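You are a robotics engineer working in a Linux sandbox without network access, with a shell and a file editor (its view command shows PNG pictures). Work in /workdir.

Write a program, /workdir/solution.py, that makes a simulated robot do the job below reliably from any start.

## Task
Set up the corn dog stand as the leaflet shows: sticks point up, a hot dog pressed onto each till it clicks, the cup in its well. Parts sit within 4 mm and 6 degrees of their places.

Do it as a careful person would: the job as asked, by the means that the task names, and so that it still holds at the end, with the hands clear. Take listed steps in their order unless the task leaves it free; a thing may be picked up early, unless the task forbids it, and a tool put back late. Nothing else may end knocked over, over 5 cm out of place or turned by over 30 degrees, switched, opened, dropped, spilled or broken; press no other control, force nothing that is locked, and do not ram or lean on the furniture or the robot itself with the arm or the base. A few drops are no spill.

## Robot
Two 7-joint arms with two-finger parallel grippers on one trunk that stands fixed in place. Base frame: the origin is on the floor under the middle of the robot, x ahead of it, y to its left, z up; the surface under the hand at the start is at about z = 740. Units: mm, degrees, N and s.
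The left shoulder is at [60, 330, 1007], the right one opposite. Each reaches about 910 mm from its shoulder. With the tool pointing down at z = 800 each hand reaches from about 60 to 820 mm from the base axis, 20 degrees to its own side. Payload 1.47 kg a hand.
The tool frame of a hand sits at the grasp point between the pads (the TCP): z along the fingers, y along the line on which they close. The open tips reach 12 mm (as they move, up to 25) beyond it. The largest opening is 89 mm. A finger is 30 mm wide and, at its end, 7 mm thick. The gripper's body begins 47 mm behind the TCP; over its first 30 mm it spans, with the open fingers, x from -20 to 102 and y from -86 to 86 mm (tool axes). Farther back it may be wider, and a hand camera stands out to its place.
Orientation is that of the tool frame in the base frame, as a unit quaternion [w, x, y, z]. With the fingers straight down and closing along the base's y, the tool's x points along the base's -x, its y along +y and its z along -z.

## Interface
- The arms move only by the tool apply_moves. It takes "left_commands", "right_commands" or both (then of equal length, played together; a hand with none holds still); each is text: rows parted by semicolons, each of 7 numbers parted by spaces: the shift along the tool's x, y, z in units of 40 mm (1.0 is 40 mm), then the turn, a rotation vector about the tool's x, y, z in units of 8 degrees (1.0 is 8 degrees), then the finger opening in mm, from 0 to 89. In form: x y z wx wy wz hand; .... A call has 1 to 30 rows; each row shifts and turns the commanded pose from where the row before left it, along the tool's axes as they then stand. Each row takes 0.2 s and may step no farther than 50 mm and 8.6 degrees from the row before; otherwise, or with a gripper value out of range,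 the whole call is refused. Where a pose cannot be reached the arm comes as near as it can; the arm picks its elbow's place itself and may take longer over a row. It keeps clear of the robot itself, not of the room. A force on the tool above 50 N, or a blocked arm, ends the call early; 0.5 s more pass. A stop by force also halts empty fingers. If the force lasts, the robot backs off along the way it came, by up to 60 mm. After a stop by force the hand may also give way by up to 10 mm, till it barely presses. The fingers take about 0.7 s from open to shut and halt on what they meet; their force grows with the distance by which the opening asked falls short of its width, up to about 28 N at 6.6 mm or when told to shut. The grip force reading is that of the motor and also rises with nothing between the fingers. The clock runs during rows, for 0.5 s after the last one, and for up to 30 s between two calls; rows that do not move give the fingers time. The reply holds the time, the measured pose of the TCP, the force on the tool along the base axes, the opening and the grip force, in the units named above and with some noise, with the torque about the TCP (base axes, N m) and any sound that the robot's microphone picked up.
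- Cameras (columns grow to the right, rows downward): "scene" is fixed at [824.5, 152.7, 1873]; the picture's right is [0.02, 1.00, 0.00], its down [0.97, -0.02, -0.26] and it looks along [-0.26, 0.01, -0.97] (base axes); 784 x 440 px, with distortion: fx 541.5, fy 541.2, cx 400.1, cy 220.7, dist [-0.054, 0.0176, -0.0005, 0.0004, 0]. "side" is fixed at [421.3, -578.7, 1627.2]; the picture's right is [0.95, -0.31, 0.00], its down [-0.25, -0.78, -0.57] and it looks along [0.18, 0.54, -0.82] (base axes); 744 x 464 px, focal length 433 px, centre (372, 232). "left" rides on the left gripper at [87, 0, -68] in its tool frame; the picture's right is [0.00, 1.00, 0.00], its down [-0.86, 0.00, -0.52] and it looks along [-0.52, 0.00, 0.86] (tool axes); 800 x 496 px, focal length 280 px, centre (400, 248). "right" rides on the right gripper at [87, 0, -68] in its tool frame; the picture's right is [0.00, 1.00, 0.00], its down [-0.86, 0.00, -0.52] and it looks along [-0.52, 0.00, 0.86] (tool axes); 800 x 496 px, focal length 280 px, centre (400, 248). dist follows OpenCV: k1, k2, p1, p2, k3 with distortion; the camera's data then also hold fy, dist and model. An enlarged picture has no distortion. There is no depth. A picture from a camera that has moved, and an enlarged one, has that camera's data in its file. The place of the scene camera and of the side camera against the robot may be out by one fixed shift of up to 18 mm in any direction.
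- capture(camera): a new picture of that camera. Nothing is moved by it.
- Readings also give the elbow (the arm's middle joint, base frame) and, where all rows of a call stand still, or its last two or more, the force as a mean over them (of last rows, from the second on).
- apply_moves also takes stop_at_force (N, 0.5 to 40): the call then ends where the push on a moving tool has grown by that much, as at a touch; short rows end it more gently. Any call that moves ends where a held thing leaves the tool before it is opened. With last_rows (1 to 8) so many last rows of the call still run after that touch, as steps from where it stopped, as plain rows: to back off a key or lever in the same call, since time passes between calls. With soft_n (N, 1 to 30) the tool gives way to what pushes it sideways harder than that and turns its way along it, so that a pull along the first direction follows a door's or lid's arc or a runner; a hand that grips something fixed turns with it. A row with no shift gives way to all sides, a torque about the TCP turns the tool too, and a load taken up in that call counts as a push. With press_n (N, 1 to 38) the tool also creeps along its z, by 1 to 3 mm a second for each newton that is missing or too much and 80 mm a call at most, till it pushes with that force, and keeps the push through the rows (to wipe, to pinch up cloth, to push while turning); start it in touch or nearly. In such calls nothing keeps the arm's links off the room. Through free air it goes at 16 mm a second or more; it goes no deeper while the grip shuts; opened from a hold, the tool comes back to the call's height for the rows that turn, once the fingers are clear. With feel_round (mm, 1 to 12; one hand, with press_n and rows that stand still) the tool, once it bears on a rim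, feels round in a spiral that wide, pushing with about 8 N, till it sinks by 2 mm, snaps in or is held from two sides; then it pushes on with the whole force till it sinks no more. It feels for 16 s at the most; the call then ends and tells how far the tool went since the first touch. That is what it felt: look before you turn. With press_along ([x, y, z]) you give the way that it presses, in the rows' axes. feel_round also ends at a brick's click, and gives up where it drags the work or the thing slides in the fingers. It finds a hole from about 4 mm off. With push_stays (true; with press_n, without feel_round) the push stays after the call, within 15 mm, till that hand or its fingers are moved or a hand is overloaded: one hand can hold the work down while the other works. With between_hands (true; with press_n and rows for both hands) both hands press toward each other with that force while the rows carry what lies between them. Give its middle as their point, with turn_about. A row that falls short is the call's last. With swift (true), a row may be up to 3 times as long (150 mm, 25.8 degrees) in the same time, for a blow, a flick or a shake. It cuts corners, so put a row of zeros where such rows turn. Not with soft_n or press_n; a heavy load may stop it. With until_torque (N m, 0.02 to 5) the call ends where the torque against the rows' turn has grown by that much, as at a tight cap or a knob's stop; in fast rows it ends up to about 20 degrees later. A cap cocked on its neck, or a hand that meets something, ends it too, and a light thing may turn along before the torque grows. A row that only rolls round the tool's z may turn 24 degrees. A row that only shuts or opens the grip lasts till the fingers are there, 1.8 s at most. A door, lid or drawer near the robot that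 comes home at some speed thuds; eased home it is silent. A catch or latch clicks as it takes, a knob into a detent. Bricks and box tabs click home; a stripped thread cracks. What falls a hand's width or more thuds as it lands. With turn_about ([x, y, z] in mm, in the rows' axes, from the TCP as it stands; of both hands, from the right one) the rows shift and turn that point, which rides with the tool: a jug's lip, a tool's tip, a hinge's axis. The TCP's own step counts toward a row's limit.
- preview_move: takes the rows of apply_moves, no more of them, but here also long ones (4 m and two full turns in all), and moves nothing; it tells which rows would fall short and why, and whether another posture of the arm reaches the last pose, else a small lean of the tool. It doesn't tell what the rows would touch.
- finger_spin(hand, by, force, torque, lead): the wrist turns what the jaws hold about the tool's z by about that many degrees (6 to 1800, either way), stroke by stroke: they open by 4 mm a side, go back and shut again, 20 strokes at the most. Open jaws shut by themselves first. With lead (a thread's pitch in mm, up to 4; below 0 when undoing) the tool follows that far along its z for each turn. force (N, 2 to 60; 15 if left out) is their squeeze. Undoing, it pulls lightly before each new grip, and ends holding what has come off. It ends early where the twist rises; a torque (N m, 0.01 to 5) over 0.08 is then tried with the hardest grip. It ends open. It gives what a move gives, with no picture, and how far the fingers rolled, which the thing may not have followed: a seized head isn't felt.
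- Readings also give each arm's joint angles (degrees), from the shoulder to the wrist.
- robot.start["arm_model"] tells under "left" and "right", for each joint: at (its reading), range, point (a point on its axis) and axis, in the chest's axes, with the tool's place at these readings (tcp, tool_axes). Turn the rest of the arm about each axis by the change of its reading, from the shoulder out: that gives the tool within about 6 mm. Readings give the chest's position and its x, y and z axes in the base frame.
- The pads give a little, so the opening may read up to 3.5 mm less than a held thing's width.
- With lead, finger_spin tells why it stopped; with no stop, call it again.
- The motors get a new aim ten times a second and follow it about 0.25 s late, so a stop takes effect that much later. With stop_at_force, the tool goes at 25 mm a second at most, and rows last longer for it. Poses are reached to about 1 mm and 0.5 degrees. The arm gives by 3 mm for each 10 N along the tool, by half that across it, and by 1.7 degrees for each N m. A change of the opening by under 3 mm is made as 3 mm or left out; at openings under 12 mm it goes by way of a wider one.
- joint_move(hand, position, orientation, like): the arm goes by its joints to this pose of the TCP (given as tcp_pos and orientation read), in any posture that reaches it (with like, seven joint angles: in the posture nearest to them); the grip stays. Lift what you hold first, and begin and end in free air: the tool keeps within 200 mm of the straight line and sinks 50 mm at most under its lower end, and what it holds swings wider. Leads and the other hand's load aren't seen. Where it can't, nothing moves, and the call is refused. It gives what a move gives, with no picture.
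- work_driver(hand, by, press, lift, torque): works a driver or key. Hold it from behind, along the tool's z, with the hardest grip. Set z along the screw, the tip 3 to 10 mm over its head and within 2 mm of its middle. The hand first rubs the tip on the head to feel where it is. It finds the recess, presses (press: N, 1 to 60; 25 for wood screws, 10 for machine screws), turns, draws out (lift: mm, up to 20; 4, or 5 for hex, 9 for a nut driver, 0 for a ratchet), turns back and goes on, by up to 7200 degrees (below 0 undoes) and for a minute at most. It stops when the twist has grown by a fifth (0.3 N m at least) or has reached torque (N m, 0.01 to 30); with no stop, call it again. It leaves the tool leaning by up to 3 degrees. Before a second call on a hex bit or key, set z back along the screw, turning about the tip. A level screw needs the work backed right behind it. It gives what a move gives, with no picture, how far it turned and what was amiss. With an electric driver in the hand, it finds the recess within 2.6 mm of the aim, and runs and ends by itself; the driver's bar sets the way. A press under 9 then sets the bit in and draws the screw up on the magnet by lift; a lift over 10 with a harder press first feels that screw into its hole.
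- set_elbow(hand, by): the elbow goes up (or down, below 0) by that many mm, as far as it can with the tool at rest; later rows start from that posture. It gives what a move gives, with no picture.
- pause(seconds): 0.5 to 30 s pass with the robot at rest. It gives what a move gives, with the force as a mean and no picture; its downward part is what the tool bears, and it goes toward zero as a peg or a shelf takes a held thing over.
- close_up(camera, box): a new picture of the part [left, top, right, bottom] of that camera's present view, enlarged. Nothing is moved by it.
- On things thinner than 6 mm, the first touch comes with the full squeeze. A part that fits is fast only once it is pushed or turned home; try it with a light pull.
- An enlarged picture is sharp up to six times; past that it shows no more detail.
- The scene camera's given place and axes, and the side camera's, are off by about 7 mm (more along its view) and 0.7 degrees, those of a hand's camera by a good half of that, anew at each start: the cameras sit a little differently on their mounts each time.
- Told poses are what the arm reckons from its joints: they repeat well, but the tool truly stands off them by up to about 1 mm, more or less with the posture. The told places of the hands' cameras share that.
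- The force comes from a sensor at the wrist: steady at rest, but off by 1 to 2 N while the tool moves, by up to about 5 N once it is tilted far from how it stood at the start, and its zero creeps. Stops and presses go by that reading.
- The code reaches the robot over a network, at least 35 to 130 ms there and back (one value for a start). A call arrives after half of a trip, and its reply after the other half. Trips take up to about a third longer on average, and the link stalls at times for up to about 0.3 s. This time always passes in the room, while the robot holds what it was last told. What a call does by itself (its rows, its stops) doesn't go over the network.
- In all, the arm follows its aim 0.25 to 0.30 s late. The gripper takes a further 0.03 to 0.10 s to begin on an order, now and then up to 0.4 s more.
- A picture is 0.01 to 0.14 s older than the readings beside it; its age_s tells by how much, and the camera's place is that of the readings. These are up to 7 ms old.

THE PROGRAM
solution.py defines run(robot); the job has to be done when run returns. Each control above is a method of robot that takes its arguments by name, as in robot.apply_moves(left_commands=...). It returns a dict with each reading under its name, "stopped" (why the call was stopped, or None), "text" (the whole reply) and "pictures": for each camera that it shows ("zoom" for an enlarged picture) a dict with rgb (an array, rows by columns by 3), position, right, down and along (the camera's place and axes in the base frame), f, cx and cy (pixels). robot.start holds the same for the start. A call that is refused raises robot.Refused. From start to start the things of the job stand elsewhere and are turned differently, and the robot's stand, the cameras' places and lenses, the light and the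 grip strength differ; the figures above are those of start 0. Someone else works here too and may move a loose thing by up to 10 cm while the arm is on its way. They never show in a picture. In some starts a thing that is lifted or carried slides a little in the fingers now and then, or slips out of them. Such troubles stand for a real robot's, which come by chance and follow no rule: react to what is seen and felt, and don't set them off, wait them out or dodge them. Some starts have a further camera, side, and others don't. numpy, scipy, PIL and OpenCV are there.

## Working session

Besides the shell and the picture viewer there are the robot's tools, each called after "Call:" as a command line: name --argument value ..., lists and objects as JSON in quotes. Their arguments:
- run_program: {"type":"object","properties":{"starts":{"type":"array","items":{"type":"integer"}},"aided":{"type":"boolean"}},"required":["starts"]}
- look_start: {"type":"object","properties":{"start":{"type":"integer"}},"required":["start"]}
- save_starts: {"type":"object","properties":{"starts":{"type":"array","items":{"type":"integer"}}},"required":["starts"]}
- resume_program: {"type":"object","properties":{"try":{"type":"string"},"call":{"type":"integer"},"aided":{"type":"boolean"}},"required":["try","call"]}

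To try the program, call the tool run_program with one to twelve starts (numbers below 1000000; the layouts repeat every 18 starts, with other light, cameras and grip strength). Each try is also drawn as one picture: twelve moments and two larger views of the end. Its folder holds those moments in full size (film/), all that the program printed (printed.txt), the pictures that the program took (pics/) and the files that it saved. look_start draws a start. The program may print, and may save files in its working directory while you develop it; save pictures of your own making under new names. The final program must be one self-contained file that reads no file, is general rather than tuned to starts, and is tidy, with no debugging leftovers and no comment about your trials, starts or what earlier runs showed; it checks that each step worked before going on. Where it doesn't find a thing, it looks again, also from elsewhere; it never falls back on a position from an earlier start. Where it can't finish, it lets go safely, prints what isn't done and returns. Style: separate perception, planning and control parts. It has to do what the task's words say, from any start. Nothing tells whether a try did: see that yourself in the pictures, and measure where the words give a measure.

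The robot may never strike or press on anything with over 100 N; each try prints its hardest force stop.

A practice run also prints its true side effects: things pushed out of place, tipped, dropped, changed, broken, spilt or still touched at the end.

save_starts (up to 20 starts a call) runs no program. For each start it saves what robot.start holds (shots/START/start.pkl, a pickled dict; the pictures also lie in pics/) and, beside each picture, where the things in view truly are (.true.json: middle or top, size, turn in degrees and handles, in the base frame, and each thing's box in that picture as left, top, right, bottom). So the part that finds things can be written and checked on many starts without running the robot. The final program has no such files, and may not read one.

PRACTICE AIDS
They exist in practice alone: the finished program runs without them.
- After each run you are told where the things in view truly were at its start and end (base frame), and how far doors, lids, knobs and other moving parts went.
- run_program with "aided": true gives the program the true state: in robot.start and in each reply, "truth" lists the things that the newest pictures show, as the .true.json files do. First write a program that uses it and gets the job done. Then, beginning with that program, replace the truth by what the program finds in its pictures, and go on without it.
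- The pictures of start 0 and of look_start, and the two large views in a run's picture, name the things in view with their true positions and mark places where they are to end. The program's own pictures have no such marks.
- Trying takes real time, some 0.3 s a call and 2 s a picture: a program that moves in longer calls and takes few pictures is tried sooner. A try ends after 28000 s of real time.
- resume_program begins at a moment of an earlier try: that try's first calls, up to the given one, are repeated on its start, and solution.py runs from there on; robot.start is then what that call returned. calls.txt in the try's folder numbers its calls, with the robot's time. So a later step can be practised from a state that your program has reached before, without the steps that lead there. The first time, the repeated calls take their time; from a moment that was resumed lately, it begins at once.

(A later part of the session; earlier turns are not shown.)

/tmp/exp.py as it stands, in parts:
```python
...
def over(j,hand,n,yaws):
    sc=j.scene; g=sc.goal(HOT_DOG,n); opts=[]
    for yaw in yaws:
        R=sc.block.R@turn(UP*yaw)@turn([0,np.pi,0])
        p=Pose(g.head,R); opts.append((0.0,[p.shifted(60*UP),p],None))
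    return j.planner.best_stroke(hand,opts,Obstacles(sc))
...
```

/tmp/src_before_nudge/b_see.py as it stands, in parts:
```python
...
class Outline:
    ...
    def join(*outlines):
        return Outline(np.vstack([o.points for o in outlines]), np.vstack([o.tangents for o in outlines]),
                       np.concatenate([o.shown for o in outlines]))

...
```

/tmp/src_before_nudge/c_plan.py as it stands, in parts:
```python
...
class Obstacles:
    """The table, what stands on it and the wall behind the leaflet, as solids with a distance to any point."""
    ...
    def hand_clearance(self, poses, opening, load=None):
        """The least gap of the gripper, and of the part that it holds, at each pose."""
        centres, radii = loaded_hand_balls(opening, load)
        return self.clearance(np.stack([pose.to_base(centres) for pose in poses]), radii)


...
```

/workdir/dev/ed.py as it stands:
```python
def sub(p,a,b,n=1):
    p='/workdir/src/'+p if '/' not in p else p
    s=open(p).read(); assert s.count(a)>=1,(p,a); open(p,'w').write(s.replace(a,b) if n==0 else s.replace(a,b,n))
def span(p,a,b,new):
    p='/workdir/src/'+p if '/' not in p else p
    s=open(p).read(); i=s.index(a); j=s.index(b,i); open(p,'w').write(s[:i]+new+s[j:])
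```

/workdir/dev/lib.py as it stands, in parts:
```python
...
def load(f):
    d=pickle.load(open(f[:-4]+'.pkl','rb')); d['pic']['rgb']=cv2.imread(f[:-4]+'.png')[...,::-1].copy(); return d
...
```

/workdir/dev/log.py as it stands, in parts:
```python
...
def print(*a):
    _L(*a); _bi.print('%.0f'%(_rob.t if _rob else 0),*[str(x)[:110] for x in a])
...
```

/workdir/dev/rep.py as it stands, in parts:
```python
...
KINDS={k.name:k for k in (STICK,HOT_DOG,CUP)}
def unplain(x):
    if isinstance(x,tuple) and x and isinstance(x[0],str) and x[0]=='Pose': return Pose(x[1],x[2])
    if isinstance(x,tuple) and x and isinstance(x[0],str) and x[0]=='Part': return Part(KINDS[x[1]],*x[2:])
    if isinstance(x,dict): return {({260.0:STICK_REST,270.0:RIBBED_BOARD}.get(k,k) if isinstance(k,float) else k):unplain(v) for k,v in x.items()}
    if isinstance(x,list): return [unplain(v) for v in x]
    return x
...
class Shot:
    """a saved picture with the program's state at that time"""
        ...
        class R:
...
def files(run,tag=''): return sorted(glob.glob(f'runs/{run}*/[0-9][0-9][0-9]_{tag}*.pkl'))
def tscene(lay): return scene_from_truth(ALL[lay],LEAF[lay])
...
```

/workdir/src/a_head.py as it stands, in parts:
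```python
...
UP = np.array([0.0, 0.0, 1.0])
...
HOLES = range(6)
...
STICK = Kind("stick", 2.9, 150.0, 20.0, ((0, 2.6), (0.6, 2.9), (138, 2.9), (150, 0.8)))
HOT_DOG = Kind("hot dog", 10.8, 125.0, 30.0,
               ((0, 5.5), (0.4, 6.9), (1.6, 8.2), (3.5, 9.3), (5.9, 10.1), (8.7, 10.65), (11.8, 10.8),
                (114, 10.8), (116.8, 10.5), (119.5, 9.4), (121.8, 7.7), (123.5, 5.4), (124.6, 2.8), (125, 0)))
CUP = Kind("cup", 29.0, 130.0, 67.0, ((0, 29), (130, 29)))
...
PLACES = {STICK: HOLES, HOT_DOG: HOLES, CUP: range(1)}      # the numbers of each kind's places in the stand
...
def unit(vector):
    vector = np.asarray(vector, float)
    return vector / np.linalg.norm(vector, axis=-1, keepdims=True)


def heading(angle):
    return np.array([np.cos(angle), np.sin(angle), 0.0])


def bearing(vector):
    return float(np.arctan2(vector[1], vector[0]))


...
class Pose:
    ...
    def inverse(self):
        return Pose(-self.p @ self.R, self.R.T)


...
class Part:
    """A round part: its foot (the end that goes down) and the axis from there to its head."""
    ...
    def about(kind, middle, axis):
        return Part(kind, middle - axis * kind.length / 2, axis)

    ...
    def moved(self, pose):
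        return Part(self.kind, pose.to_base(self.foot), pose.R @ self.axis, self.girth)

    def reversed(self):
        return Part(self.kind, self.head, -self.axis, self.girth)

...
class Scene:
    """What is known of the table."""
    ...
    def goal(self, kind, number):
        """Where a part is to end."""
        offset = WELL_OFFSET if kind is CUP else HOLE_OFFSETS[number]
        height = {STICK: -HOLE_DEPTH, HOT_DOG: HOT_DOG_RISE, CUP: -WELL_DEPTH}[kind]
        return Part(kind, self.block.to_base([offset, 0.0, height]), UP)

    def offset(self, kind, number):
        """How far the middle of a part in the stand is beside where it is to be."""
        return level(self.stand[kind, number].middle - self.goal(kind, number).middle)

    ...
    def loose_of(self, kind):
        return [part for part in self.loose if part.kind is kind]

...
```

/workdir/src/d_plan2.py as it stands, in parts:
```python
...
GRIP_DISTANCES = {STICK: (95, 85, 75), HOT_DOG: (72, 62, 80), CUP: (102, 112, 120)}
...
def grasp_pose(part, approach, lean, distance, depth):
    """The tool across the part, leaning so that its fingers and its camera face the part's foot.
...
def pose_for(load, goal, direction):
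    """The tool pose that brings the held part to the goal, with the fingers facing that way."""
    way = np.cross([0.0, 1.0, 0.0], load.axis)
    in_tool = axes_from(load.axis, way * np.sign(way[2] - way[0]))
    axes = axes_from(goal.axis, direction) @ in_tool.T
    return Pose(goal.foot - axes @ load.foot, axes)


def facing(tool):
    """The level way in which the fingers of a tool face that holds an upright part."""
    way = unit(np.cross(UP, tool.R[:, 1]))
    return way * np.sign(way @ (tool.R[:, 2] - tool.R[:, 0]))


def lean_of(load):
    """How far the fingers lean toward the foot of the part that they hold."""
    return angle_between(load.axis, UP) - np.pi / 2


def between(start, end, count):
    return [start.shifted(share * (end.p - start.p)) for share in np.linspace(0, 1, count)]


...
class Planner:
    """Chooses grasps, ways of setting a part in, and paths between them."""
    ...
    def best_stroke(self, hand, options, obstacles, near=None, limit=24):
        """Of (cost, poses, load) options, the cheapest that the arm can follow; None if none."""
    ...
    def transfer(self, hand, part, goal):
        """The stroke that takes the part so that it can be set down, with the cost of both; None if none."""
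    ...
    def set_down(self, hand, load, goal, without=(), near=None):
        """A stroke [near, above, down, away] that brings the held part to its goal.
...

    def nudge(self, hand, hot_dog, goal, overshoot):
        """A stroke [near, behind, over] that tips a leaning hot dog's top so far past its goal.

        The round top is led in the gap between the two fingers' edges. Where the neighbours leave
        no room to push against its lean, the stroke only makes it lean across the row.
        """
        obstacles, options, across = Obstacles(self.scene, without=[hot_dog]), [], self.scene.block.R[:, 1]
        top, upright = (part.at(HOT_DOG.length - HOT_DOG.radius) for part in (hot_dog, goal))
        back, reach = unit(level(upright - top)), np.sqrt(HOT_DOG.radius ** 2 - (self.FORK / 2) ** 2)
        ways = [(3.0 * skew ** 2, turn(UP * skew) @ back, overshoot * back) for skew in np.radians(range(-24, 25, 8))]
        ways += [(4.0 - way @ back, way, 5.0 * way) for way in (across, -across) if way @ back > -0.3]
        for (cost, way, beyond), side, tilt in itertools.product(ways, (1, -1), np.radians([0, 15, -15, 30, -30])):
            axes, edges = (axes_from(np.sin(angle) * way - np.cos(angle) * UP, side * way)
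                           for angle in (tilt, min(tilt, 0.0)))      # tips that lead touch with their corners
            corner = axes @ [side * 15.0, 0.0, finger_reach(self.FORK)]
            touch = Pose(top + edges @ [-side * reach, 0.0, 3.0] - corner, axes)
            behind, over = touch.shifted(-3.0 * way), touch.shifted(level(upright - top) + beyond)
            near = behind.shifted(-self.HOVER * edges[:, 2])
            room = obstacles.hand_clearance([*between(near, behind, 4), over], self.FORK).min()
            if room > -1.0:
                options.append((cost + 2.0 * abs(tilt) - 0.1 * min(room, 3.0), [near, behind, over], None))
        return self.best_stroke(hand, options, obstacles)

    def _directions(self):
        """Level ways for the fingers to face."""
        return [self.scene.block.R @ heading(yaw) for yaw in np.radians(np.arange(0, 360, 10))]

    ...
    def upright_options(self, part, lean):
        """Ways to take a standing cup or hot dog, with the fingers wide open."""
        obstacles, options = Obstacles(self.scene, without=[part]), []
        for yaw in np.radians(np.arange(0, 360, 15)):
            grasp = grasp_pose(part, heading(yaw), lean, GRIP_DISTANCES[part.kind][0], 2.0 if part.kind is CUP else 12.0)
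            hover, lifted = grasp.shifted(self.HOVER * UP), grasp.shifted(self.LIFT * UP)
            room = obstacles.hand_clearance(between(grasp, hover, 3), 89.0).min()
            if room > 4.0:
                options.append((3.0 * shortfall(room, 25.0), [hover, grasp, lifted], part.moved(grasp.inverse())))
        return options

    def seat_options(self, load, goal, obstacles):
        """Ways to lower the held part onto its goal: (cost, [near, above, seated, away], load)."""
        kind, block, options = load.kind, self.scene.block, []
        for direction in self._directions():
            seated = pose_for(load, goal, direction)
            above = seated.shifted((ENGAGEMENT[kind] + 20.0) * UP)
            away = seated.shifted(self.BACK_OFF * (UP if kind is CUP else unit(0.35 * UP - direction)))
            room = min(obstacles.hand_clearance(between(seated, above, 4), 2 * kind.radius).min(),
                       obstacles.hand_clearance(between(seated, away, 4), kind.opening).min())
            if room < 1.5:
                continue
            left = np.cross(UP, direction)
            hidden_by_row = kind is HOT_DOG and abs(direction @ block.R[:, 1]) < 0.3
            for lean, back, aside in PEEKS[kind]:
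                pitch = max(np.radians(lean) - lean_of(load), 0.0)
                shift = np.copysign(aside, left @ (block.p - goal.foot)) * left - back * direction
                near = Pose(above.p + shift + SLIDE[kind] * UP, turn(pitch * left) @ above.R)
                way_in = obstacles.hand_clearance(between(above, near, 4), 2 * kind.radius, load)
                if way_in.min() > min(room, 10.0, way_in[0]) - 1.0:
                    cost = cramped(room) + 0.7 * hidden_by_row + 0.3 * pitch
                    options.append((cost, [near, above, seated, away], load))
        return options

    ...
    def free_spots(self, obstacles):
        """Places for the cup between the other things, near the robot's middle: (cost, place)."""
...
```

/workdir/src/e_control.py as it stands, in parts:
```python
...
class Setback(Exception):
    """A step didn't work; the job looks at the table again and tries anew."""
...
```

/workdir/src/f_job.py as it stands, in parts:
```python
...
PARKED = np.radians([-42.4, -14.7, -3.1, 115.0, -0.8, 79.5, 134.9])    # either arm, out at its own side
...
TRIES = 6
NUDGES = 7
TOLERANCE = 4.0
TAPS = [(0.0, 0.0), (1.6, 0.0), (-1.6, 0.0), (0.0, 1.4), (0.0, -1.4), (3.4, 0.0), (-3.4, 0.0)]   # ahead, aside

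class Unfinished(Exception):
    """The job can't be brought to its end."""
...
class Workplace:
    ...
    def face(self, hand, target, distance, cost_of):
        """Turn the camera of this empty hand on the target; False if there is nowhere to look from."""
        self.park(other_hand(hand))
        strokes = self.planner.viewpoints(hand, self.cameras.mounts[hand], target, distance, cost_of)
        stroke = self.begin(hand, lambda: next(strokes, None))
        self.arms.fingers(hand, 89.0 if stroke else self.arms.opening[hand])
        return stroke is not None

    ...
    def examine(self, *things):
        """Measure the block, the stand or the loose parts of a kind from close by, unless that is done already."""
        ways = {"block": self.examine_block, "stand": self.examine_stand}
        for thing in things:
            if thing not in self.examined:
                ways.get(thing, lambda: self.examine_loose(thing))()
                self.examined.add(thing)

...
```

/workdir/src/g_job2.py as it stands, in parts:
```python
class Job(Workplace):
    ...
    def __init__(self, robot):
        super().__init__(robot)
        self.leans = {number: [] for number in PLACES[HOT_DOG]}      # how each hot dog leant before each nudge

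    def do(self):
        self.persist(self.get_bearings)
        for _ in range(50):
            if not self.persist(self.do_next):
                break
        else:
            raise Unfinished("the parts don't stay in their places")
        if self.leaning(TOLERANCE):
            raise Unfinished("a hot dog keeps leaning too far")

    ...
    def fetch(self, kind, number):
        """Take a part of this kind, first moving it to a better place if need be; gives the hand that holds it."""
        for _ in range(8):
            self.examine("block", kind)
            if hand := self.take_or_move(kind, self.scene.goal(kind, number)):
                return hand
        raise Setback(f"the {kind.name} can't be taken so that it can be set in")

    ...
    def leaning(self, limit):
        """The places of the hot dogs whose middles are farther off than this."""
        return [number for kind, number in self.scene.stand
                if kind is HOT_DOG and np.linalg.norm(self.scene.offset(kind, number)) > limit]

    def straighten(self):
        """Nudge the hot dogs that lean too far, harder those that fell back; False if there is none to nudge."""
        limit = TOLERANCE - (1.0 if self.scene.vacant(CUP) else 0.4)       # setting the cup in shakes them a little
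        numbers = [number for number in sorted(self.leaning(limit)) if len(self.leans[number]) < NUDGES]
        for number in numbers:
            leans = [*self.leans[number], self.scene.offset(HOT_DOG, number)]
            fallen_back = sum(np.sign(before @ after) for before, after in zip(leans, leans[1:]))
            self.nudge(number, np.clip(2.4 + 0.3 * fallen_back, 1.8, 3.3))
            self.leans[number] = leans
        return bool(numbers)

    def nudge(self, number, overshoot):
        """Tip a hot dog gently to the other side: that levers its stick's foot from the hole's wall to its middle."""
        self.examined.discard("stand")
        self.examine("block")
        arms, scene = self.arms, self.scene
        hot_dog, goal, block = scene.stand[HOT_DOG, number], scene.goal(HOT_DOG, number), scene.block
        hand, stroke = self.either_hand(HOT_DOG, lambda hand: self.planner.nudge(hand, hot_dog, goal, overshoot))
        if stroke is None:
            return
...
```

```bash
cd /workdir; sed -n 630,670p runs/045_start128/log.txt | cut -c1-170 | sed 's/  */ /g'; cat > /tmp/n1.py <<'EOF'
exec(open('/workdir/dev/rep.py').read())
import re
for run in ('045_start126','045_start128','045_start130'):
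    L=open(f'runs/{run}/log.txt').read().split('\n'); pend=[]; 
    fs=files(run)
    def scene_after(i):
        for l in L[i:]:
            m=re.search(r'PIC (\d+)_',l)
            if m: 
                d=pickle.load(open(glob.glob(f'runs/{run}/{m.group(1)}_*.pkl')[0],'rb')); sc=unplain(d['scene']); sc['stand']={(KINDS[k],n):v for (k,n),v in sc['stand'].items()}
                return Scene(**sc)
    for i,l in enumerate(L):
        if l.startswith('== NUDGE'):
            n,o=int(l.split()[2]),float(l.split()[3]); b=np.array(l.split('[')[1].strip(']').split(),float)[:2]
            mv=[x for x in L[i+1:i+9] if ' nudge<' in x or ' dab<' in x]
            P=[np.array(x.split('[')[1].split(']')[0].split(),float) for x in mv[:3]]
            pend.append((n,o,b,mv,P))
        if l.startswith('stand') and pend:
            sc=scene_after(i)
            if sc is None: break
            for j,(n,o,b,mv,P) in enumerate(pend):
                a=(sc.block.R.T@sc.offset(HOT_DOG,n))[:2]; u=b/np.linalg.norm(b)
                print(run[-3:],n,'o%.1f'%o,b,'%.1f'%np.linalg.norm(b),'-> along %.1f side %.1f |%.1f|'%(a@u,u[0]*a[1]-u[1]*a[0],np.linalg.norm(a)),'later',len(pend)-j-1,'STOP' if any('STOP' in x for x in mv) else '')
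            pend=[]
EOF
OMP_NUM_THREADS=1 python /tmp/n1.py
```

```text
== NUDGE 2 3.3 [-4.6 -1. 0. ]
 396 659.8 fingers<nudge r [ 510.8 -251.6 989.1] F [-0. 0.5 0.3] w 15.2 0.1 
 397 661.4 J travel<nudge r [ 458.5 -91.8 1033.9] F [-0.4 1.2 0.2] w 15.2 0.1 
 398 PIC 097_nudge right
 . measure_block [531.6 -86.9 776.2] 1.0 | 1.00 
 399 664.5 nudge<_nu2 r [ 447.1 -102.3 974.4] F [-0.1 0.4 0.2] w 15.2 0.0 
 400 666.6 dab<nudge r [ 448.3 -101.3 974.6] F [-0.1 0.8 0. ] w 15.2 0.1 
 401 668.5 nudge<_nu2 r [ 459.1 -92.6 1033.3] F [0. 0.4 0. ] w 15.2 0.1 
== NUDGE 3 3.3 [-2. -2.7 0. ]
 402 670.0 J travel<nudge r [ 496.3 -112.1 1029.6] F [0.3 0.8 0.8] w 15.2 0.1 
 403 PIC 098_nudge right
 . measure_block [530. -86.2 776.2] 1.2 | 0.96 
 404 673.1 nudge<_nu2 r [ 496. -111.9 969.2] F [-0.1 0.6 0.4] w 15.2 0.0 
 405 675.3 dab<nudge r [ 496.1 -110.3 969.3] F [-0.3 0.7 0.7] w 15.2 0.0 
 406 677.1 nudge<_nu2 r [ 496. -111.3 1029.9] F [-0.2 0.6 0.3] w 15.2 0.2 
== NUDGE 4 2.1 [-3. -2.3 0. ]
 407 679.1 J travel<nudge r [ 540.5 -110.6 1029.3] F [-0.1 0.7 0.3] w 15.2 0.0 
 408 PIC 099_nudge right
 . measure_block [530.2 -86.9 775.8] 1.2 | 0.95 
 409 682.2 nudge<_nu2 r [ 539.9 -110.5 969.6] F [-0.2 0.9 0.4] w 15.2 0.2 
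 410 684.3 dab<nudge r [ 541.3 -110.2 969.9] F [-0.3 0.4 0.3] w 15.2 0.1 
 411 685.9 nudge<_nu2 r [ 540.7 -111.6 1029.3] F [0.1 0.3 0.2] w 15.2 0.1 
 412 689.6 J travel<examine_stand r [ 465.9 -168.6 1050.5] F [0. 0.5 0.3] w 15.2 0.0 
 413 691.2 fingers<examine_stand r [ 466. -168.7 1050.4] F [0.1 0.4 0.2] w 88.8 0.1 
 414 PIC 100_examine_stand right
 415 693.0 J travel<examine_stand r [ 528.6 -177.8 1049.8] F [-0.4 0.7 0. ] w 88.8 0.0 
 416 PIC 101_examine_stand right
 417 694.5 J travel<examine_stand r [ 557.7 -166.2 1050. ] F [-0.2 0.4 0. ] w 88.8 0.0 
 418 PIC 102_examine_stand right
 . measure_block [531.4 -86.8 775.7] 1.2 | 0.99 
 . measure_block [531. -87.6 776.1] 1.2 | 1.00 
 . measure_block [531. -87.5 775.9] 1.2 | 0.99 
 . measure_block [531.4 -86.8 775.7] 1.2 | 1.00 
 . measure_standing hot dog mid [608. -81.3 895.5] ax [ 1. 2. 57.] g0.95 err [-0. -0.3 0.5] tilt 2 215/222 33/33 30/33 0/0 v[ 0.3 -0.3 0.9 -0.4 1.7 -5.2] 
 . measure_standing hot dog mid [559.7 -89.4 895.3] ax [-0. -1. 57.] g0.93 err [ 0.7 -0.4 0.3] tilt 2 214/222 33/33 33/33 0/0 v[-0. -0.2 0.6 0.4 -1.3 -7.1] 
 . measure_standing hot dog mid [514.4 -83.8 895.5] ax [ 0. 1. 57.] g0.93 err [0.4 0.2 0.5] tilt 1 213/222 33/33 33/33 0/0 v[ 0.2 0.2 0.8 -0.6 1.2 -6.5] 
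 . measure_standing hot dog mid [470.2 -87. 895.7] ax [ 1. 0. 57.] g0.96 err [ 0.2 -0. 0.7] tilt 1 215/222 33/33 33/33 0/0 v[ 0.2 -0. 0.9 0.4 0.7 -3.8] 
 . measure_standing hot dog mid [420.2 -90. 896.1] ax [-1. -0. 57.] g0.99 err [ 0.2 -1. 1.1] tilt 1 212/222 33/33 33/33 0/0 v[-0. 0.3 1.4 -0.5 -0.8 -1.5] 
 . measure_standing hot dog mid [375.3 -86.9 896.2] ax [-0. 1. 57.] g0.99 err [ 0.3 -0.9 1.2] tilt 2 202/215 32/33 23/23 0/0 v[-0.1 0.1 1.5 -1. 1. -1.1] 
stand [3.3 2.4 2.1 3.3 3.3 4.3] 12
== NUDGE 0 2.1 [-1. 3.1 0. ]
126 0 o2.4 [4.  0.6] 4.0 -> along 4.3 side -0.4 |4.4| later 5 
126 1 o2.4 [2.4 4.1] 4.8 -> along 5.2 side 1.1 |5.3| later 4 
126 2 o2.4 [-0.2 -4.4] 4.4 -> along -2.3 side -1.3 |2.7| later 3 
126 3 o2.4 [-1.3  4.8] 5.0 -> along 2.0 side 3.4 |3.9| later 2 
126 4 o2.4 [3.4 2.8] 4.4 -> along -0.8 side 1.1 |1.3| later 1 
126 5 o2.4 [2.7 2.7] 3.8 -> along -0.8 side 1.3 |1.5| later 0 
126 0 o2.7 [4.4 0.2] 4.4 -> along 2.8 side 3.0 |4.1| later 2 
126 1 o2.7 [1.7 5. ] 5.3 -> along 3.1 side 2.6 |4.0| later 1 
126 3 o2.7 [-3.8  1. ] 3.9 -> along 2.9 side 1.3 |3.1| later 0 
126 0 o3.0 [2.7 3.1] 4.1 -> along -2.0 side 0.3 |2.1| later 3 
126 1 o3.0 [-1.4  3.7] 4.0 -> along -1.5 side -3.3 |3.6| later 2 
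126 2 o2.1 [-2.6  1.9] 3.2 -> along 2.5 side 2.7 |3.7| later 1 
126 3 o3.0 [-3.1 -0.5] 3.1 -> along -1.5 side -1.7 |2.3| later 0 
126 1 o2.7 [ 3.6 -0.2] 3.6 -> along -1.5 side 1.9 |2.5| later 2 
126 2 o2.4 [-3.6 -0.8] 3.7 -> along -1.1 side -0.2 |1.1| later 1 
126 5 o2.1 [-2.4  2.1] 3.2 -> along -0.5 side 1.0 |1.1| later 0 
128 1 o2.4 [-1.7  3.7] 4.1 -> along 3.7 side 0.4 |3.8| later 4 
128 2 o2.4 [-3.9  1.1] 4.1 -> along 3.9 side 1.0 |4.1| later 3 
128 3 o2.4 [ 0.7 -4.1] 4.2 -> along 2.9 side -2.1 |3.5| later 2 
128 4 o2.4 [ 0.4 -4.6] 4.6 -> along -2.2 side -1.1 |2.5| later 1 
128 5 o2.4 [-3.8 -3.4] 5.1 -> along -1.7 side -0.7 |1.9| later 0 
128 1 o2.7 [-2.   3.2] 3.8 -> along -2.8 side -0.4 |2.9| later 2 
128 2 o2.7 [-4.   0.1] 4.0 -> along 4.3 side -0.7 |4.3| later 1 
128 3 o2.7 [-1.5 -3.2] 3.5 -> along 3.1 side 0.2 |3.1| later 0 
128 2 o3.0 [-4.2  0.8] 4.3 -> along 3.9 side 0.1 |3.9| later 2 
128 3 o3.0 [-1.1 -2.9] 3.1 -> along 3.0 side -0.5 |3.1| later 1 
128 4 o2.1 [-1.8  2.4] 3.0 -> along -2.5 side 1.8 |3.1| later 0 
128 0 o2.4 [-2.6 -2.7] 3.7 -> along -1.9 side -0.5 |2.0| later 4 
128 1 o2.4 [ 3.1 -2.9] 4.2 -> along -0.7 side -1.3 |1.5| later 3 
128 2 o3.3 [-3.8  0.7] 3.9 -> along 4.3 side 1.8 |4.7| later 2 
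128 3 o3.3 [-1.5 -2.7] 3.1 -> along 3.3 side -0.5 |3.4| later 1 
128 4 o1.8 [ 0.  -3.1] 3.1 -> along 2.3 side -3.0 |3.8| later 0 
128 2 o3.3 [-4.6 -1. ] 4.7 -> along -2.0 side -0.6 |2.1| later 2 
128 3 o3.3 [-2.  -2.7] 3.4 -> along -2.7 side -1.9 |3.3| later 1 
128 4 o2.1 [-3.  -2.3] 3.8 -> along 2.5 side 2.1 |3.3| later 0 
128 0 o2.1 [-1.   3.1] 3.3 -> along -3.2 side 1.0 |3.3| later 3 
128 3 o3.3 [0.1 3.3] 3.3 -> along -2.7 side -0.3 |2.8| later 2 
128 4 o2.4 [-0.7 -3.2] 3.3 -> along 3.2 side 0.0 |3.2| later 1 
128 5 o2.1 [1.7 3.9] 4.3 -> along 0.6 side -1.9 |2.0| later 0 
128 0 o1.8 [ 0.1 -3.3] 3.3 -> along -1.3 side -1.9 |2.3| later 2 
128 1 o2.7 [-1.3 -3.6] 3.8 -> along -0.6 side 0.1 |0.7| later 1 
128 4 o2.7 [-0.6 -3.1] 3.2 -> along 2.1 side -2.8 |3.5| later 0 
128 3 o3.0 [ 0.4 -3.5] 3.5 -> along 2.4 side -2.4 |3.4| later 2 
128 4 o3.0 [-3.2 -1.5] 3.5 -> along 3.7 side 0.3 |3.7| later 1 
128 5 o2.4 [3.1 1. ] 3.3 -> along -1.4 side 0.3 |1.5| later 0 
128 0 o1.8 [-2.6  1.9] 3.2 -> along -1.9 side 1.8 |2.6| later 1 
128 2 o3.3 [2.8 1.2] 3.0 -> along -2.8 side -0.2 |2.8| later 0 
128 1 o3.0 [-2.7 -1.5] 3.1 -> along -1.9 side -0.9 |2.2| later 0 
130 0 o2.4 [-0.8  4.3] 4.4 -> along -1.9 side 0.2 |1.9| later 4 
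130 2 o2.4 [2.9 3.4] 4.5 -> along 4.2 side -1.9 |4.6| later 3 
130 3 o2.4 [-0.4  4.7] 4.7 -> along 3.9 side -1.8 |4.3| later 2 
130 4 o2.4 [3.7 2.9] 4.7 -> along 4.4 side -1.6 |4.7| later 1 
130 5 o2.4 [3.7 2.7] 4.6 -> along -2.0 side 0.3 |2.1| later 0 
130 1 o2.4 [-3.  -2.4] 3.8 -> along 3.0 side 2.5 |3.9| later 3 
130 2 o2.7 [4.2 1.9] 4.6 -> along 3.4 side 3.3 |4.8| later 2 
130 3 o2.7 [1.5 4. ] 4.3 -> along 3.3 side 2.8 |4.3| later 1 
130 4 o2.7 [4.4 1.5] 4.6 -> along -0.5 side -0.0 |0.5| later 0 
130 1 o2.7 [-0.8 -3.8] 3.9 -> along -1.7 side -2.7 |3.2| later 2 
130 2 o3.0 [1.7 4.4] 4.7 -> along 2.4 side -2.9 |3.8| later 1 
130 3 o3.0 [-1.5  4.1] 4.4 -> along 2.2 side -2.6 |3.4| later 0 
130 0 o2.1 [-2.9 -1.7] 3.4 -> along 4.9 side -0.3 |4.9| later 4 
130 1 o2.4 [-2.3  2.2] 3.2 -> along -1.2 side 2.5 |2.8| later 3 
130 2 o3.3 [3.6 1.2] 3.8 -> along 3.2 side 3.2 |4.5| later 2 
130 3 o3.3 [1.7 3. ] 3.4 -> along -0.4 side 0.0 |0.4| later 1 
130 5 o2.1 [-2.9 -1.1] 3.1 -> along -1.7 side -0.5 |1.8| later 0 
130 0 o2.4 [-4.4 -2.2] 4.9 -> along -1.5 side 0.7 |1.6| later 1 
130 2 o3.3 [2.1 4. ] 4.5 -> along -0.3 side -1.7 |1.7| later 0 
130 1 o2.1 [-0.9 -3.1] 3.2 -> along -1.6 side 0.2 |1.6| later 1 
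130 4 o3.0 [0.8 3.8] 3.9 -> along 0.2 side -3.2 |3.3| later 0 
130 2 o3.3 [3.9 1.2] 4.1 -> along -1.4 side 0.9 |1.7| later 1 
130 4 o3.3 [ 3.2 -0.4] 3.2 -> along 1.1 side 3.3 |3.5| later 0 
130 4 o3.3 [1.5 3.1] 3.4 -> along -0.5 side -0.7 |0.8| later 0 
```

```bash
cd /workdir; for r in runs/025* runs/030*; do echo $r $(ls -lt --time-style=full-iso $r/pics/* $r/*.pkl 2>/dev/null | awk '{print substr($7,1,8)}' | sed -n '1p;$p') $(wc -l < $r/calls.txt); done
cat > /tmp/e2.py <<'EOF'
exec(open('/workdir/dev/ed.py').read())
sub('d_plan2.py','''    def _directions(self):
        """Level ways for the fingers to face."""
        return [self.scene.block.R @ heading(yaw) for yaw in np.radians(np.arange(0, 360, 10))]''','''    def _directions(self, step=10):
        """Level ways for the fingers to face, so many degrees apart."""
        return [self.scene.block.R @ heading(yaw) for yaw in np.radians(np.arange(0, 360, step))]''')
sub('d_plan2.py','''        for direction in self._directions():
            seated = pose_for(load, goal, direction)''','''        step, least_room = (4, -2.0) if kind is CUP else (10, 1.5)      # a hot dog that leans into the way gives
        for direction in self._directions(step):
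            seated = pose_for(load, goal, direction)''')
sub('d_plan2.py','''            if room < 1.5:
                continue
            left =''','''            if room < least_room:
                continue
            left =''')
sub('d_plan2.py','''        for yaw in np.radians(np.arange(0, 360, 15)):
            grasp = grasp_pose(part, heading(yaw), lean, GRIP_DISTANCES[part.kind][0], 2.0 if part.kind is CUP else 12.0)
''','''        distance, depth = GRIP_DISTANCES[part.kind][0], 2.0 if part.kind is CUP else 12.0
        for yaw in np.radians(np.arange(0, 360, 15)):
            grasp = grasp_pose(part, heading(yaw), lean, distance, depth)
''')
sub('d_plan2.py','(4.0 - way @ back, way, 5.0 * way)','(4.0 - way @ back, way, 7.0 * way)')
EOF
python /tmp/e2.py
cat > /tmp/c2.py <<'EOF'
exec(open('/workdir/dev/rep.py').read())
s=Shot('045_start130',123)
for lay in range(int(sys.argv[1]),18,2):
    sc=tscene(lay); out=[]; t=time.time()
    cup=sc.loose_of(CUP)[0]; sc.loose=[cup]
    for lean in ([3.5,0],[2.5,2.5],[2.5,-2.5]):
        sc.stand={(k,n):sc.goal(k,n) for k in (STICK,HOT_DOG) for n in HOLES}
        v=sc.block.R@np.array([*lean,0]); g=sc.goal(HOT_DOG,5); ax=unit(UP+v/135); sc.stand[HOT_DOG,5]=Part.about(HOT_DOG,g.middle+v,ax)
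        pl=Planner(sc,s.arms.models,lambda h:PARKED); goal=sc.goal(CUP,0); r=''
        for hand in ('right','left'):
            st=pl.transfer(hand,cup,goal)
            if st:
                d=pl.set_down(hand,st.load,goal,[cup],st.posture); ob=Obstacles(sc,[cup]); room=min(ob.hand_clearance(between(d.poses[2],d.poses[1],4),58).min(),ob.hand_clearance(between(d.poses[2],d.poses[3],4),67).min())
                r+=' %s c%.1f L%.0f room %.1f'%(hand[0],st.cost,np.degrees(lean_of(st.load)),room)
                if st.cost<=3: break
        out.append(r or 'NONE')
    print(lay,goal.foot[:2],' |'.join(out),'%.0fs'%(time.time()-t),flush=True)
EOF
(OMP_NUM_THREADS=1 timeout 280 python /tmp/c2.py 0 > /tmp/o0 2>&1 &  OMP_NUM_THREADS=1 timeout 280 python /tmp/c2.py 1 > /tmp/o1 2>&1; wait); cat /tmp/o0 /tmp/o1
```

```text
runs/025_start104 19:09:25 00:00:00 315
runs/025_start106 19:09:31 00:00:00 306
runs/025_start109 19:10:33 00:00:00 325
runs/025_start110 19:09:38 00:00:00 313
runs/025_start111 19:16:27 00:00:00 450
runs/025_start112 19:11:53 00:00:00 349
runs/025_start113 19:08:50 00:00:00 317
runs/025_start114 19:08:07 00:00:00 302
runs/025_start115 19:11:36 00:00:00 331
runs/030_start0 22:43:52 00:00:00 438
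runs/030_start11 22:46:30 00:00:00 483
runs/030_start13 22:48:59 00:00:00 527
runs/030_start2 22:49:39 00:00:00 533
runs/030_start4 22:45:40 00:00:00 449
runs/030_start9 22:55:34 00:00:00 652
0 [747.3  54.5]  r c7.3 L40 room 0.4 l c10.7 L30 room -0.5 | r c5.7 L50 room 1.4 l c12.3 L20 room 0.1 | r c5.9 L40 room 1.5 l c8.0 L40 room 0.6 25s
2 [668.  -83.6]  r c1.7 L70 room 8.0 | r c1.5 L70 room 8.3 | r c1.7 L70 room 6.4 7s
4 [788.9 109.8]  l c10.5 L40 room -0.2 | l c9.1 L30 room 0.8 | l c8.2 L30 room 1.5 14s
6 [ 523.7 -184. ]  r c0.2 L60 room 22.4 | r c0.2 L60 room 22.1 | r c0.2 L60 room 24.2 3s
8 [510.8 -69.8]  r c0.1 L60 room 33.1 | r c0.1 L60 room 34.2 | r c0.1 L60 room 35.0 3s
10 [628.5 103.2]  r c2.0 L60 room 5.1 | r c1.5 L60 room 7.1 | r c1.9 L60 room 5.3 8s
12 [576.5 156.8]  r c8.1 L50 room 0.1 l c0.1 L60 room 22.4 | r c6.9 L50 room 1.5 l c0.1 L60 room 24.2 | r c6.3 L50 room 1.4 l c0.1 L60 room 22.1 15s
14 [ 595.4 -241. ]  r c1.2 L50 room 26.3 | r c1.2 L50 room 28.7 | r c1.2 L50 room 25.6 5s
16 [608.8 221.9]  r c10.8 L50 room 0.2 l c1.0 L60 room 22.4 | r c9.0 L50 room 1.5 l c0.7 L60 room 22.1 | r c9.0 L50 room 1.4 l c1.4 L60 room 24.2 9s
1 [761.1 -93. ]  r c0.6 L60 room 19.9 | r c0.5 L60 room 22.1 | r c0.7 L60 room 21.7 3s
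3 [ 398.4 -164.4]  r c0.6 L60 room 19.9 | r c0.6 L60 room 34.6 | r c0.4 L60 room 22.1 3s
5 [411.  101.7]  r c0.4 L60 room 22.4 | r c0.5 L60 room 24.2 | r c0.4 L60 room 22.1 3s
7 [745.7  47.4]  r c7.6 L40 room 0.4 l c8.6 L50 room 0.1 | r c6.1 L40 room 1.4 l c7.8 L40 room 1.1 | r c6.6 L40 room 1.1 l c6.7 L50 room 1.4 21s
9 [734.9  23.6] NONE |NONE | r c13.8 L20 room -1.3 10s
11 [548.6  76.5]  r c1.4 L70 room 14.6 | r c1.3 L70 room 16.1 | r c1.3 L70 room 15.9 5s
13 [ 495.5 -131.3]  r c0.2 L60 room 32.6 | r c0.2 L60 room 34.6 | r c0.2 L60 room 31.9 3s
15 [671.7 128.2]  l c0.6 L60 room 22.4 | l c0.6 L60 room 24.2 | l c0.6 L60 room 22.1 4s
17 [ 443.9 -255.7]  r c0.1 L60 room 33.1 | r c0.1 L60 room 34.2 | r c0.1 L60 room 35.0 3s
```

```bash
cd /workdir; for r in runs/025_start104 runs/030_start9; do ls -l --time-style=full-iso $r | awk '{print substr($7,1,8),$9}' | sort | sed -n '2,4p;$p'; ls -l --time-style=full-iso $r/pics | awk '{print substr($7,1,8),$9}' | sort | grep -v "^00:00:00" | sed -n '2,3p;$p'; done
cat > /tmp/e3.py <<'EOF'
exec(open('/workdir/dev/ed.py').read())
sub('d_plan2.py','(4, -2.0) if kind is CUP','(4, -5.0) if kind is CUP')
sub('f_job.py','NUDGES = 7\nTOLERANCE = 4.0\n','''TOLERANCE = 4.0       # how far a part may be off its place
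MOST_LEAN = 3.6       # a hot dog whose middle is seen farther off is straightened
MOST_NUDGES = 45
''')
sub('g_job2.py','''        self.leans = {number: [] for number in PLACES[HOT_DOG]}      # how each hot dog leant before each nudge
''','''        self.nudges = []      # (number of a place, how its hot dog leant before, how far it was tipped past upright)
''')
sub('g_job2.py','for _ in range(50):','for _ in range(80):')
span('g_job2.py','    def straighten(self):','    def nudge(self','''    def straighten(self):
        """Nudge the hot dogs that lean too far; False if there is none to nudge."""
        numbers = sorted(self.leaning(MOST_LEAN))[:MOST_NUDGES - len(self.nudges)]
        for number in numbers:
            lean = self.scene.offset(HOT_DOG, number)
            overshoot = self.overshoot_for(number, lean)
            self.nudges.append((number, lean, overshoot))
            self.nudge(number, overshoot)
        return bool(numbers)

    def overshoot_for(self, number, lean):
        """Tip a hot dog farther than the last time if it has fallen back, less far if it has gone over."""
        for nudged, before, overshoot in reversed(self.nudges):
            if nudged == number:
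                has_gone_over = unit(before) @ unit(lean) < -0.6
                return np.clip(overshoot + (-0.6 if has_gone_over else 0.6), 2.7, 5.1)
        return 3.3

''')
sub('g_job2.py','''        for _ in range(8):
            self.examine("block", kind)''','''        for _ in range(10):
            self.examine("block", kind)''')
sub('g_job2.py','''raise Setback(f"the {kind.name} can't be taken so that it can be set in")''','''raise Unfinished(f"the {kind.name} can't be taken so that it can be set in")''')
EOF
python /tmp/e3.py; sed -i 's/for lay in range(int(sys.argv\[1\]),18,2)/for lay in eval(sys.argv[1])/' /tmp/c2.py; (OMP_NUM_THREADS=1 timeout 280 python /tmp/c2.py 9,4 > /tmp/o0 2>&1 &  OMP_NUM_THREADS=1 timeout 280 python /tmp/c2.py 0,7 > /tmp/o1 2>&1; wait); cat /tmp/o0 /tmp/o1
```

```text
00:00:00 calls.txt
00:00:00 film.png
18:50:29 solution.py
19:10:18 film
 
00:00:00 calls.txt
00:00:00 film.png
22:18:05 solution.py
22:56:39 film
 
9 [734.9  23.6]  r c19.8 L20 room -4.3 |NONE | r c13.8 L20 room -1.3 11s
4 [788.9 109.8]  l c10.5 L40 room -0.2 | l c9.1 L30 room 0.8 | l c8.2 L30 room 1.5 14s
0 [747.3  54.5]  r c7.3 L40 room 0.4 l c10.7 L30 room -0.5 | r c5.7 L50 room 1.4 l c12.3 L20 room 0.1 | r c5.9 L40 room 1.5 l c8.0 L40 room 0.6 27s
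7 [745.7  47.4]  r c7.6 L40 room 0.4 l c8.6 L50 room 0.1 | r c6.1 L40 room 1.4 l c7.8 L40 room 1.1 | r c6.6 L40 room 1.1 l c6.7 L50 room 1.4 22s
```

```bash
cd /workdir; cat > /tmp/c3.py <<'EOF'
exec(open('/workdir/dev/rep.py').read())
s=Shot('045_start130',123)
lay=9
sc=tscene(lay); cup=sc.loose_of(CUP)[0]; sc.loose=[cup]
print(sc.block.p,np.degrees(bearing(sc.block.R[:,0])),cup.foot,sc.leaflet.p,np.degrees(bearing(sc.leaflet.R[:,0])))
sc.stand={(k,n):sc.goal(k,n) for k in (STICK,HOT_DOG) for n in HOLES}
pl=Planner(sc,s.arms.models,lambda h:PARKED); goal=sc.goal(CUP,0); ob=Obstacles(sc,[cup])
print('spots',pl.free_spots(ob))
hand=sys.argv[1]
for dist in (102,118):
  for lean in (10,20,30,40,50,60,70,80,90):
    load=cup.moved(grasp_pose(cup,heading(0),np.radians(lean),dist,2.0).inverse()); r=[]
    for o in pl.seat_options(load,goal,ob):
        if int(round(np.degrees(bearing(sc.block.R.T@facing(o[1][2])))))%8: continue
        d=pl.best_stroke(hand,[o],ob)
        if d: r.append('%d:%.0f/c%.0f'%(round(np.degrees(bearing(sc.block.R.T@facing(o[1][2])))),min(ob.hand_clearance(between(d.poses[2],d.poses[1],4),58).min(),ob.hand_clearance(between(d.poses[2],d.poses[3],4),67).min()),d.cost))
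    print(hand,dist,lean,' '.join(r),flush=True)
EOF
(OMP_NUM_THREADS=1 timeout 280 python /tmp/c3.py left > /tmp/o0 2>&1 &  OMP_NUM_THREADS=1 timeout 280 python /tmp/c3.py right > /tmp/o1 2>&1; wait); cat /tmp/o0 /tmp/o1; grep -n "def hand_balls" -A32 src/*.py | cut -d- -f3- | cut -c1-130
```

```text
[620. -51. 776.] 33.0 [ 795. -381.  740.] [ 873.5 -171.5  740. ] 2.8556174309162694
spots [(0.6313113809120292, array([500.,  40., 740.])), (0.797886208766007, array([520.,  40., 740.])), (0.826701907844988, array([500.,  20., 740.])), (0.8769004208894182, array([540.,  60., 740.]))]
left 102 10 -128:5/c4 -120:8/c2 -112:8/c2 -104:5/c3 -96:4/c3 -88:4/c3 -80:3/c6 -72:-0/c9
left 102 20 -128:10/c2 -120:7/c2 -112:7/c2 -104:4/c2 -96:4/c3 -88:4/c2 -80:3/c3 -72:-2/c11
left 102 30 -128:9/c2 -120:7/c2 -112:7/c1 -104:4/c2 -96:4/c3 -88:4/c2 -80:3/c3 -72:-5/c17
left 102 40 -128:9/c2 -120:7/c2 -112:7/c1 -104:4/c2 -96:4/c2 -88:4/c2 -80:-1/c8
left 102 50 -128:9/c2 -120:7/c2 -112:7/c1 -104:4/c2 -96:4/c2 -88:2/c4 -80:-5/c17
left 102 60 -128:10/c6 -120:8/c2 -112:7/c1 -104:4/c2 -96:4/c2 -88:-3/c12
left 102 70 -120:8/c6 -112:8/c2 -104:5/c2 -96:-2/c10
left 102 80 
left 102 90 
left 118 10 -128:10/c3 -120:8/c2 -112:8/c2 -104:5/c2 -96:4/c3 -88:4/c3 -80:3/c5 -72:-0/c9
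left 118 20 -128:10/c2 -120:7/c2 -112:7/c2 -104:4/c2 -96:4/c3 -88:4/c2 -80:3/c3 -72:-2/c11
left 118 30 -128:9/c2 -120:7/c2 -112:7/c1 -104:4/c2 -96:4/c2 -88:4/c2 -80:3/c3 -72:-5/c17
left 118 40 -128:9/c2 -120:7/c1 -112:7/c1 -104:4/c2 -96:4/c2 -88:4/c2 -80:-1/c8
left 118 50 -128:9/c3 -120:7/c1 -112:7/c1 -104:4/c2 -96:4/c2 -88:2/c4 -80:-5/c17
left 118 60 -120:8/c2 -112:7/c1 -104:4/c2 -96:4/c2 -88:-3/c12
left 118 70 -112:8/c2 -104:5/c2 -96:-2/c10
left 118 80 
left 118 90 
[620. -51. 776.] 33.0 [ 795. -381.  740.] [ 873.5 -171.5  740. ] 2.8556174309162694
spots [(0.6313113809120292, array([500.,  40., 740.])), (0.797886208766007, array([520.,  40., 740.])), (0.826701907844988, array([500.,  20., 740.])), (0.8769004208894182, array([540.,  60., 740.]))]
right 102 10 -72:-0/c11
right 102 20 -72:-2/c12
right 102 30 -72:-5/c19
right 102 40 
right 102 50 
right 102 60 
right 102 70 
right 102 80 
right 102 90 
right 118 10 -72:-0/c10
right 118 20 -72:-2/c12
right 118 30 -72:-5/c19
right 118 40 
right 118 50 
right 118 60 
right 118 70 
right 118 80 
right 118 90 
src/c_plan.py:114:def hand_balls(opening):
    """Balls that cover the gripper, in the tool frame; those of the bulky parts are generous."""
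    tip, half = finger_reach(opening), opening / 2
    balls = []
    for side in (-1, 1):
        balls += [(x, side * (half + 3.5), tip - back, 3.5)
                  for x in (-11.5, -4, 4, 11.5) for back in (3.5, 10, 18, 27, 36)]
        balls += [(x, side * (half + 9.5), tip - back, 4.0) for x in (-4.5, 4.5) for back in (12, 20, 28, 36)]
        knuckle = np.array([half + 10, tip - 49])
        corner = np.array([half + 45 - 0.11 * opening, tip - 67 - 0.17 * opening])
        balls += [(x, side * y, z, 8.5) for x in (-6, 6) for y, z in np.linspace(knuckle, corner, 5)]
    balls += [(x, y, -62, 21) for x in (-5, 11) for y in (-36, -18, 0, 18, 36)]
    balls += [(0, y, -90, 34) for y in (-27, 0, 27)]
    balls += [(0, y, z, 42) for y in (-16, 16) for z in (-120, -150)]
    balls += [(0, 0, z, 48) for z in (-185, -220)]
    balls += [(-45, y, z, 19) for y in (-6, 6) for z in (-88, -112)]
    balls += [(91, 0, -81, 27), (68, 0, -101, 13), (50, 0, -112, 13)]
    balls = np.array(balls, float)
    return balls[:, :3], balls[:, 3]


def part_balls(part):
    kind = part.kind
    inset = kind.radius * (0.3 if kind is CUP else 1.0)
    count = int(kind.length / max(kind.radius, 8.0)) + 1
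    return part.at(np.linspace(inset, kind.length - inset, count)), np.full(count, kind.radius)


class Obstacles:
    """The table, what stands on it and the wall behind the leaflet, as solids with a distance to any point."""

    def __init__(self, scene, without=()):
        self.table_z, self.doubt = scene.table_z, scene.doubt
```

```bash
cd /workdir; sed -n '/^class Obstacles/,$p' src/c_plan.py
```

```text
class Obstacles:
    """The table, what stands on it and the wall behind the leaflet, as solids with a distance to any point."""

    def __init__(self, scene, without=()):
        self.table_z, self.doubt = scene.table_z, scene.doubt
        self.parts = [part for part in scene.parts() if not any(part is other for other in without)]
        self.boxes = []
        if scene.block:
            self._add_box(scene.block, (0, 0, -BLOCK_SIZE[2] / 2), BLOCK_SIZE)
        for tray, pose in scene.trays.items():
            self._add_box(pose, (0, 0, tray.plate / 2), (tray.length, tray.width, tray.plate))
            for side in (-1, 1):
                self._add_box(pose, (0, side * tray.rail_offset, tray.rail_top / 2),
                              (tray.length, RAIL_WIDTH, tray.rail_top))
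        if scene.leaflet:
            self._add_box(leaflet_face(scene.leaflet), (85, 0, 0), (200, LEAFLET_WIDTH + 30, LEAFLET_SLANT + 30))
            back = scene.leaflet.to_base([[LEAFLET_DEPTH, way * LEAFLET_WIDTH / 2, 0.0] for way in (1, -1)])
            self._add_box(flat_pose(back[:, 0].max(), 0.0, scene.table_z, 0.0), (500, 0, 0), (1000, 3000, 3000))

    @staticmethod
    def of_part(part):
        return Obstacles(Scene(table_z=part.middle[2] - 150.0, loose=[part]))

    def _add_box(self, pose, centre, size):
        self.boxes.append((Pose(pose.to_base(centre), pose.R), np.array(size) / 2))

    def clearance(self, centres, radii):
        """For each set of balls (the last two axes of centres), its least gap to anything."""
        flat = centres.reshape(-1, 3)
        sizes = np.broadcast_to(radii, centres.shape[:-1]).ravel()
        gap = flat[:, 2] - self.table_z
        low = np.flatnonzero(gap - sizes < 340.0)
        gap[low] = np.minimum(gap[low], self.distances(flat[low])) - self.doubt
        return (gap - sizes).reshape(centres.shape[:-1]).min(-1)

    def distances(self, points):
        """From each point to the nearest thing on the table."""
        nearest = np.full(len(points), np.inf)
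        for pose, half in self.boxes:
            nearest = np.minimum(nearest, self._outside(np.abs(pose.to_local(points)) - half))
        for part in self.parts:
            offset = points - part.middle
            along = offset @ part.axis
            across = np.sqrt(np.maximum((offset ** 2).sum(1) - along ** 2, 0.0))
            beyond = np.column_stack([across - part.kind.radius, np.abs(along) - part.kind.length / 2])
            nearest = np.minimum(nearest, self._outside(beyond))
        return nearest

    @staticmethod
    def _outside(beyond):
        return np.sqrt((np.maximum(beyond, 0.0) ** 2).sum(1)) + np.minimum(beyond.max(1), 0.0)

    def hand_clearance(self, poses, opening, load=None):
        """The least gap of the gripper, and of the part that it holds, at each pose."""
        centres, radii = loaded_hand_balls(opening, load)
        return self.clearance(np.stack([pose.to_base(centres) for pose in poses]), radii)


def loaded_hand_balls(opening, load):
    balls = [hand_balls(opening)] + ([part_balls(load)] if load else [])
    return np.vstack([b[0] for b in balls]), np.concatenate([b[1] for b in balls])
```

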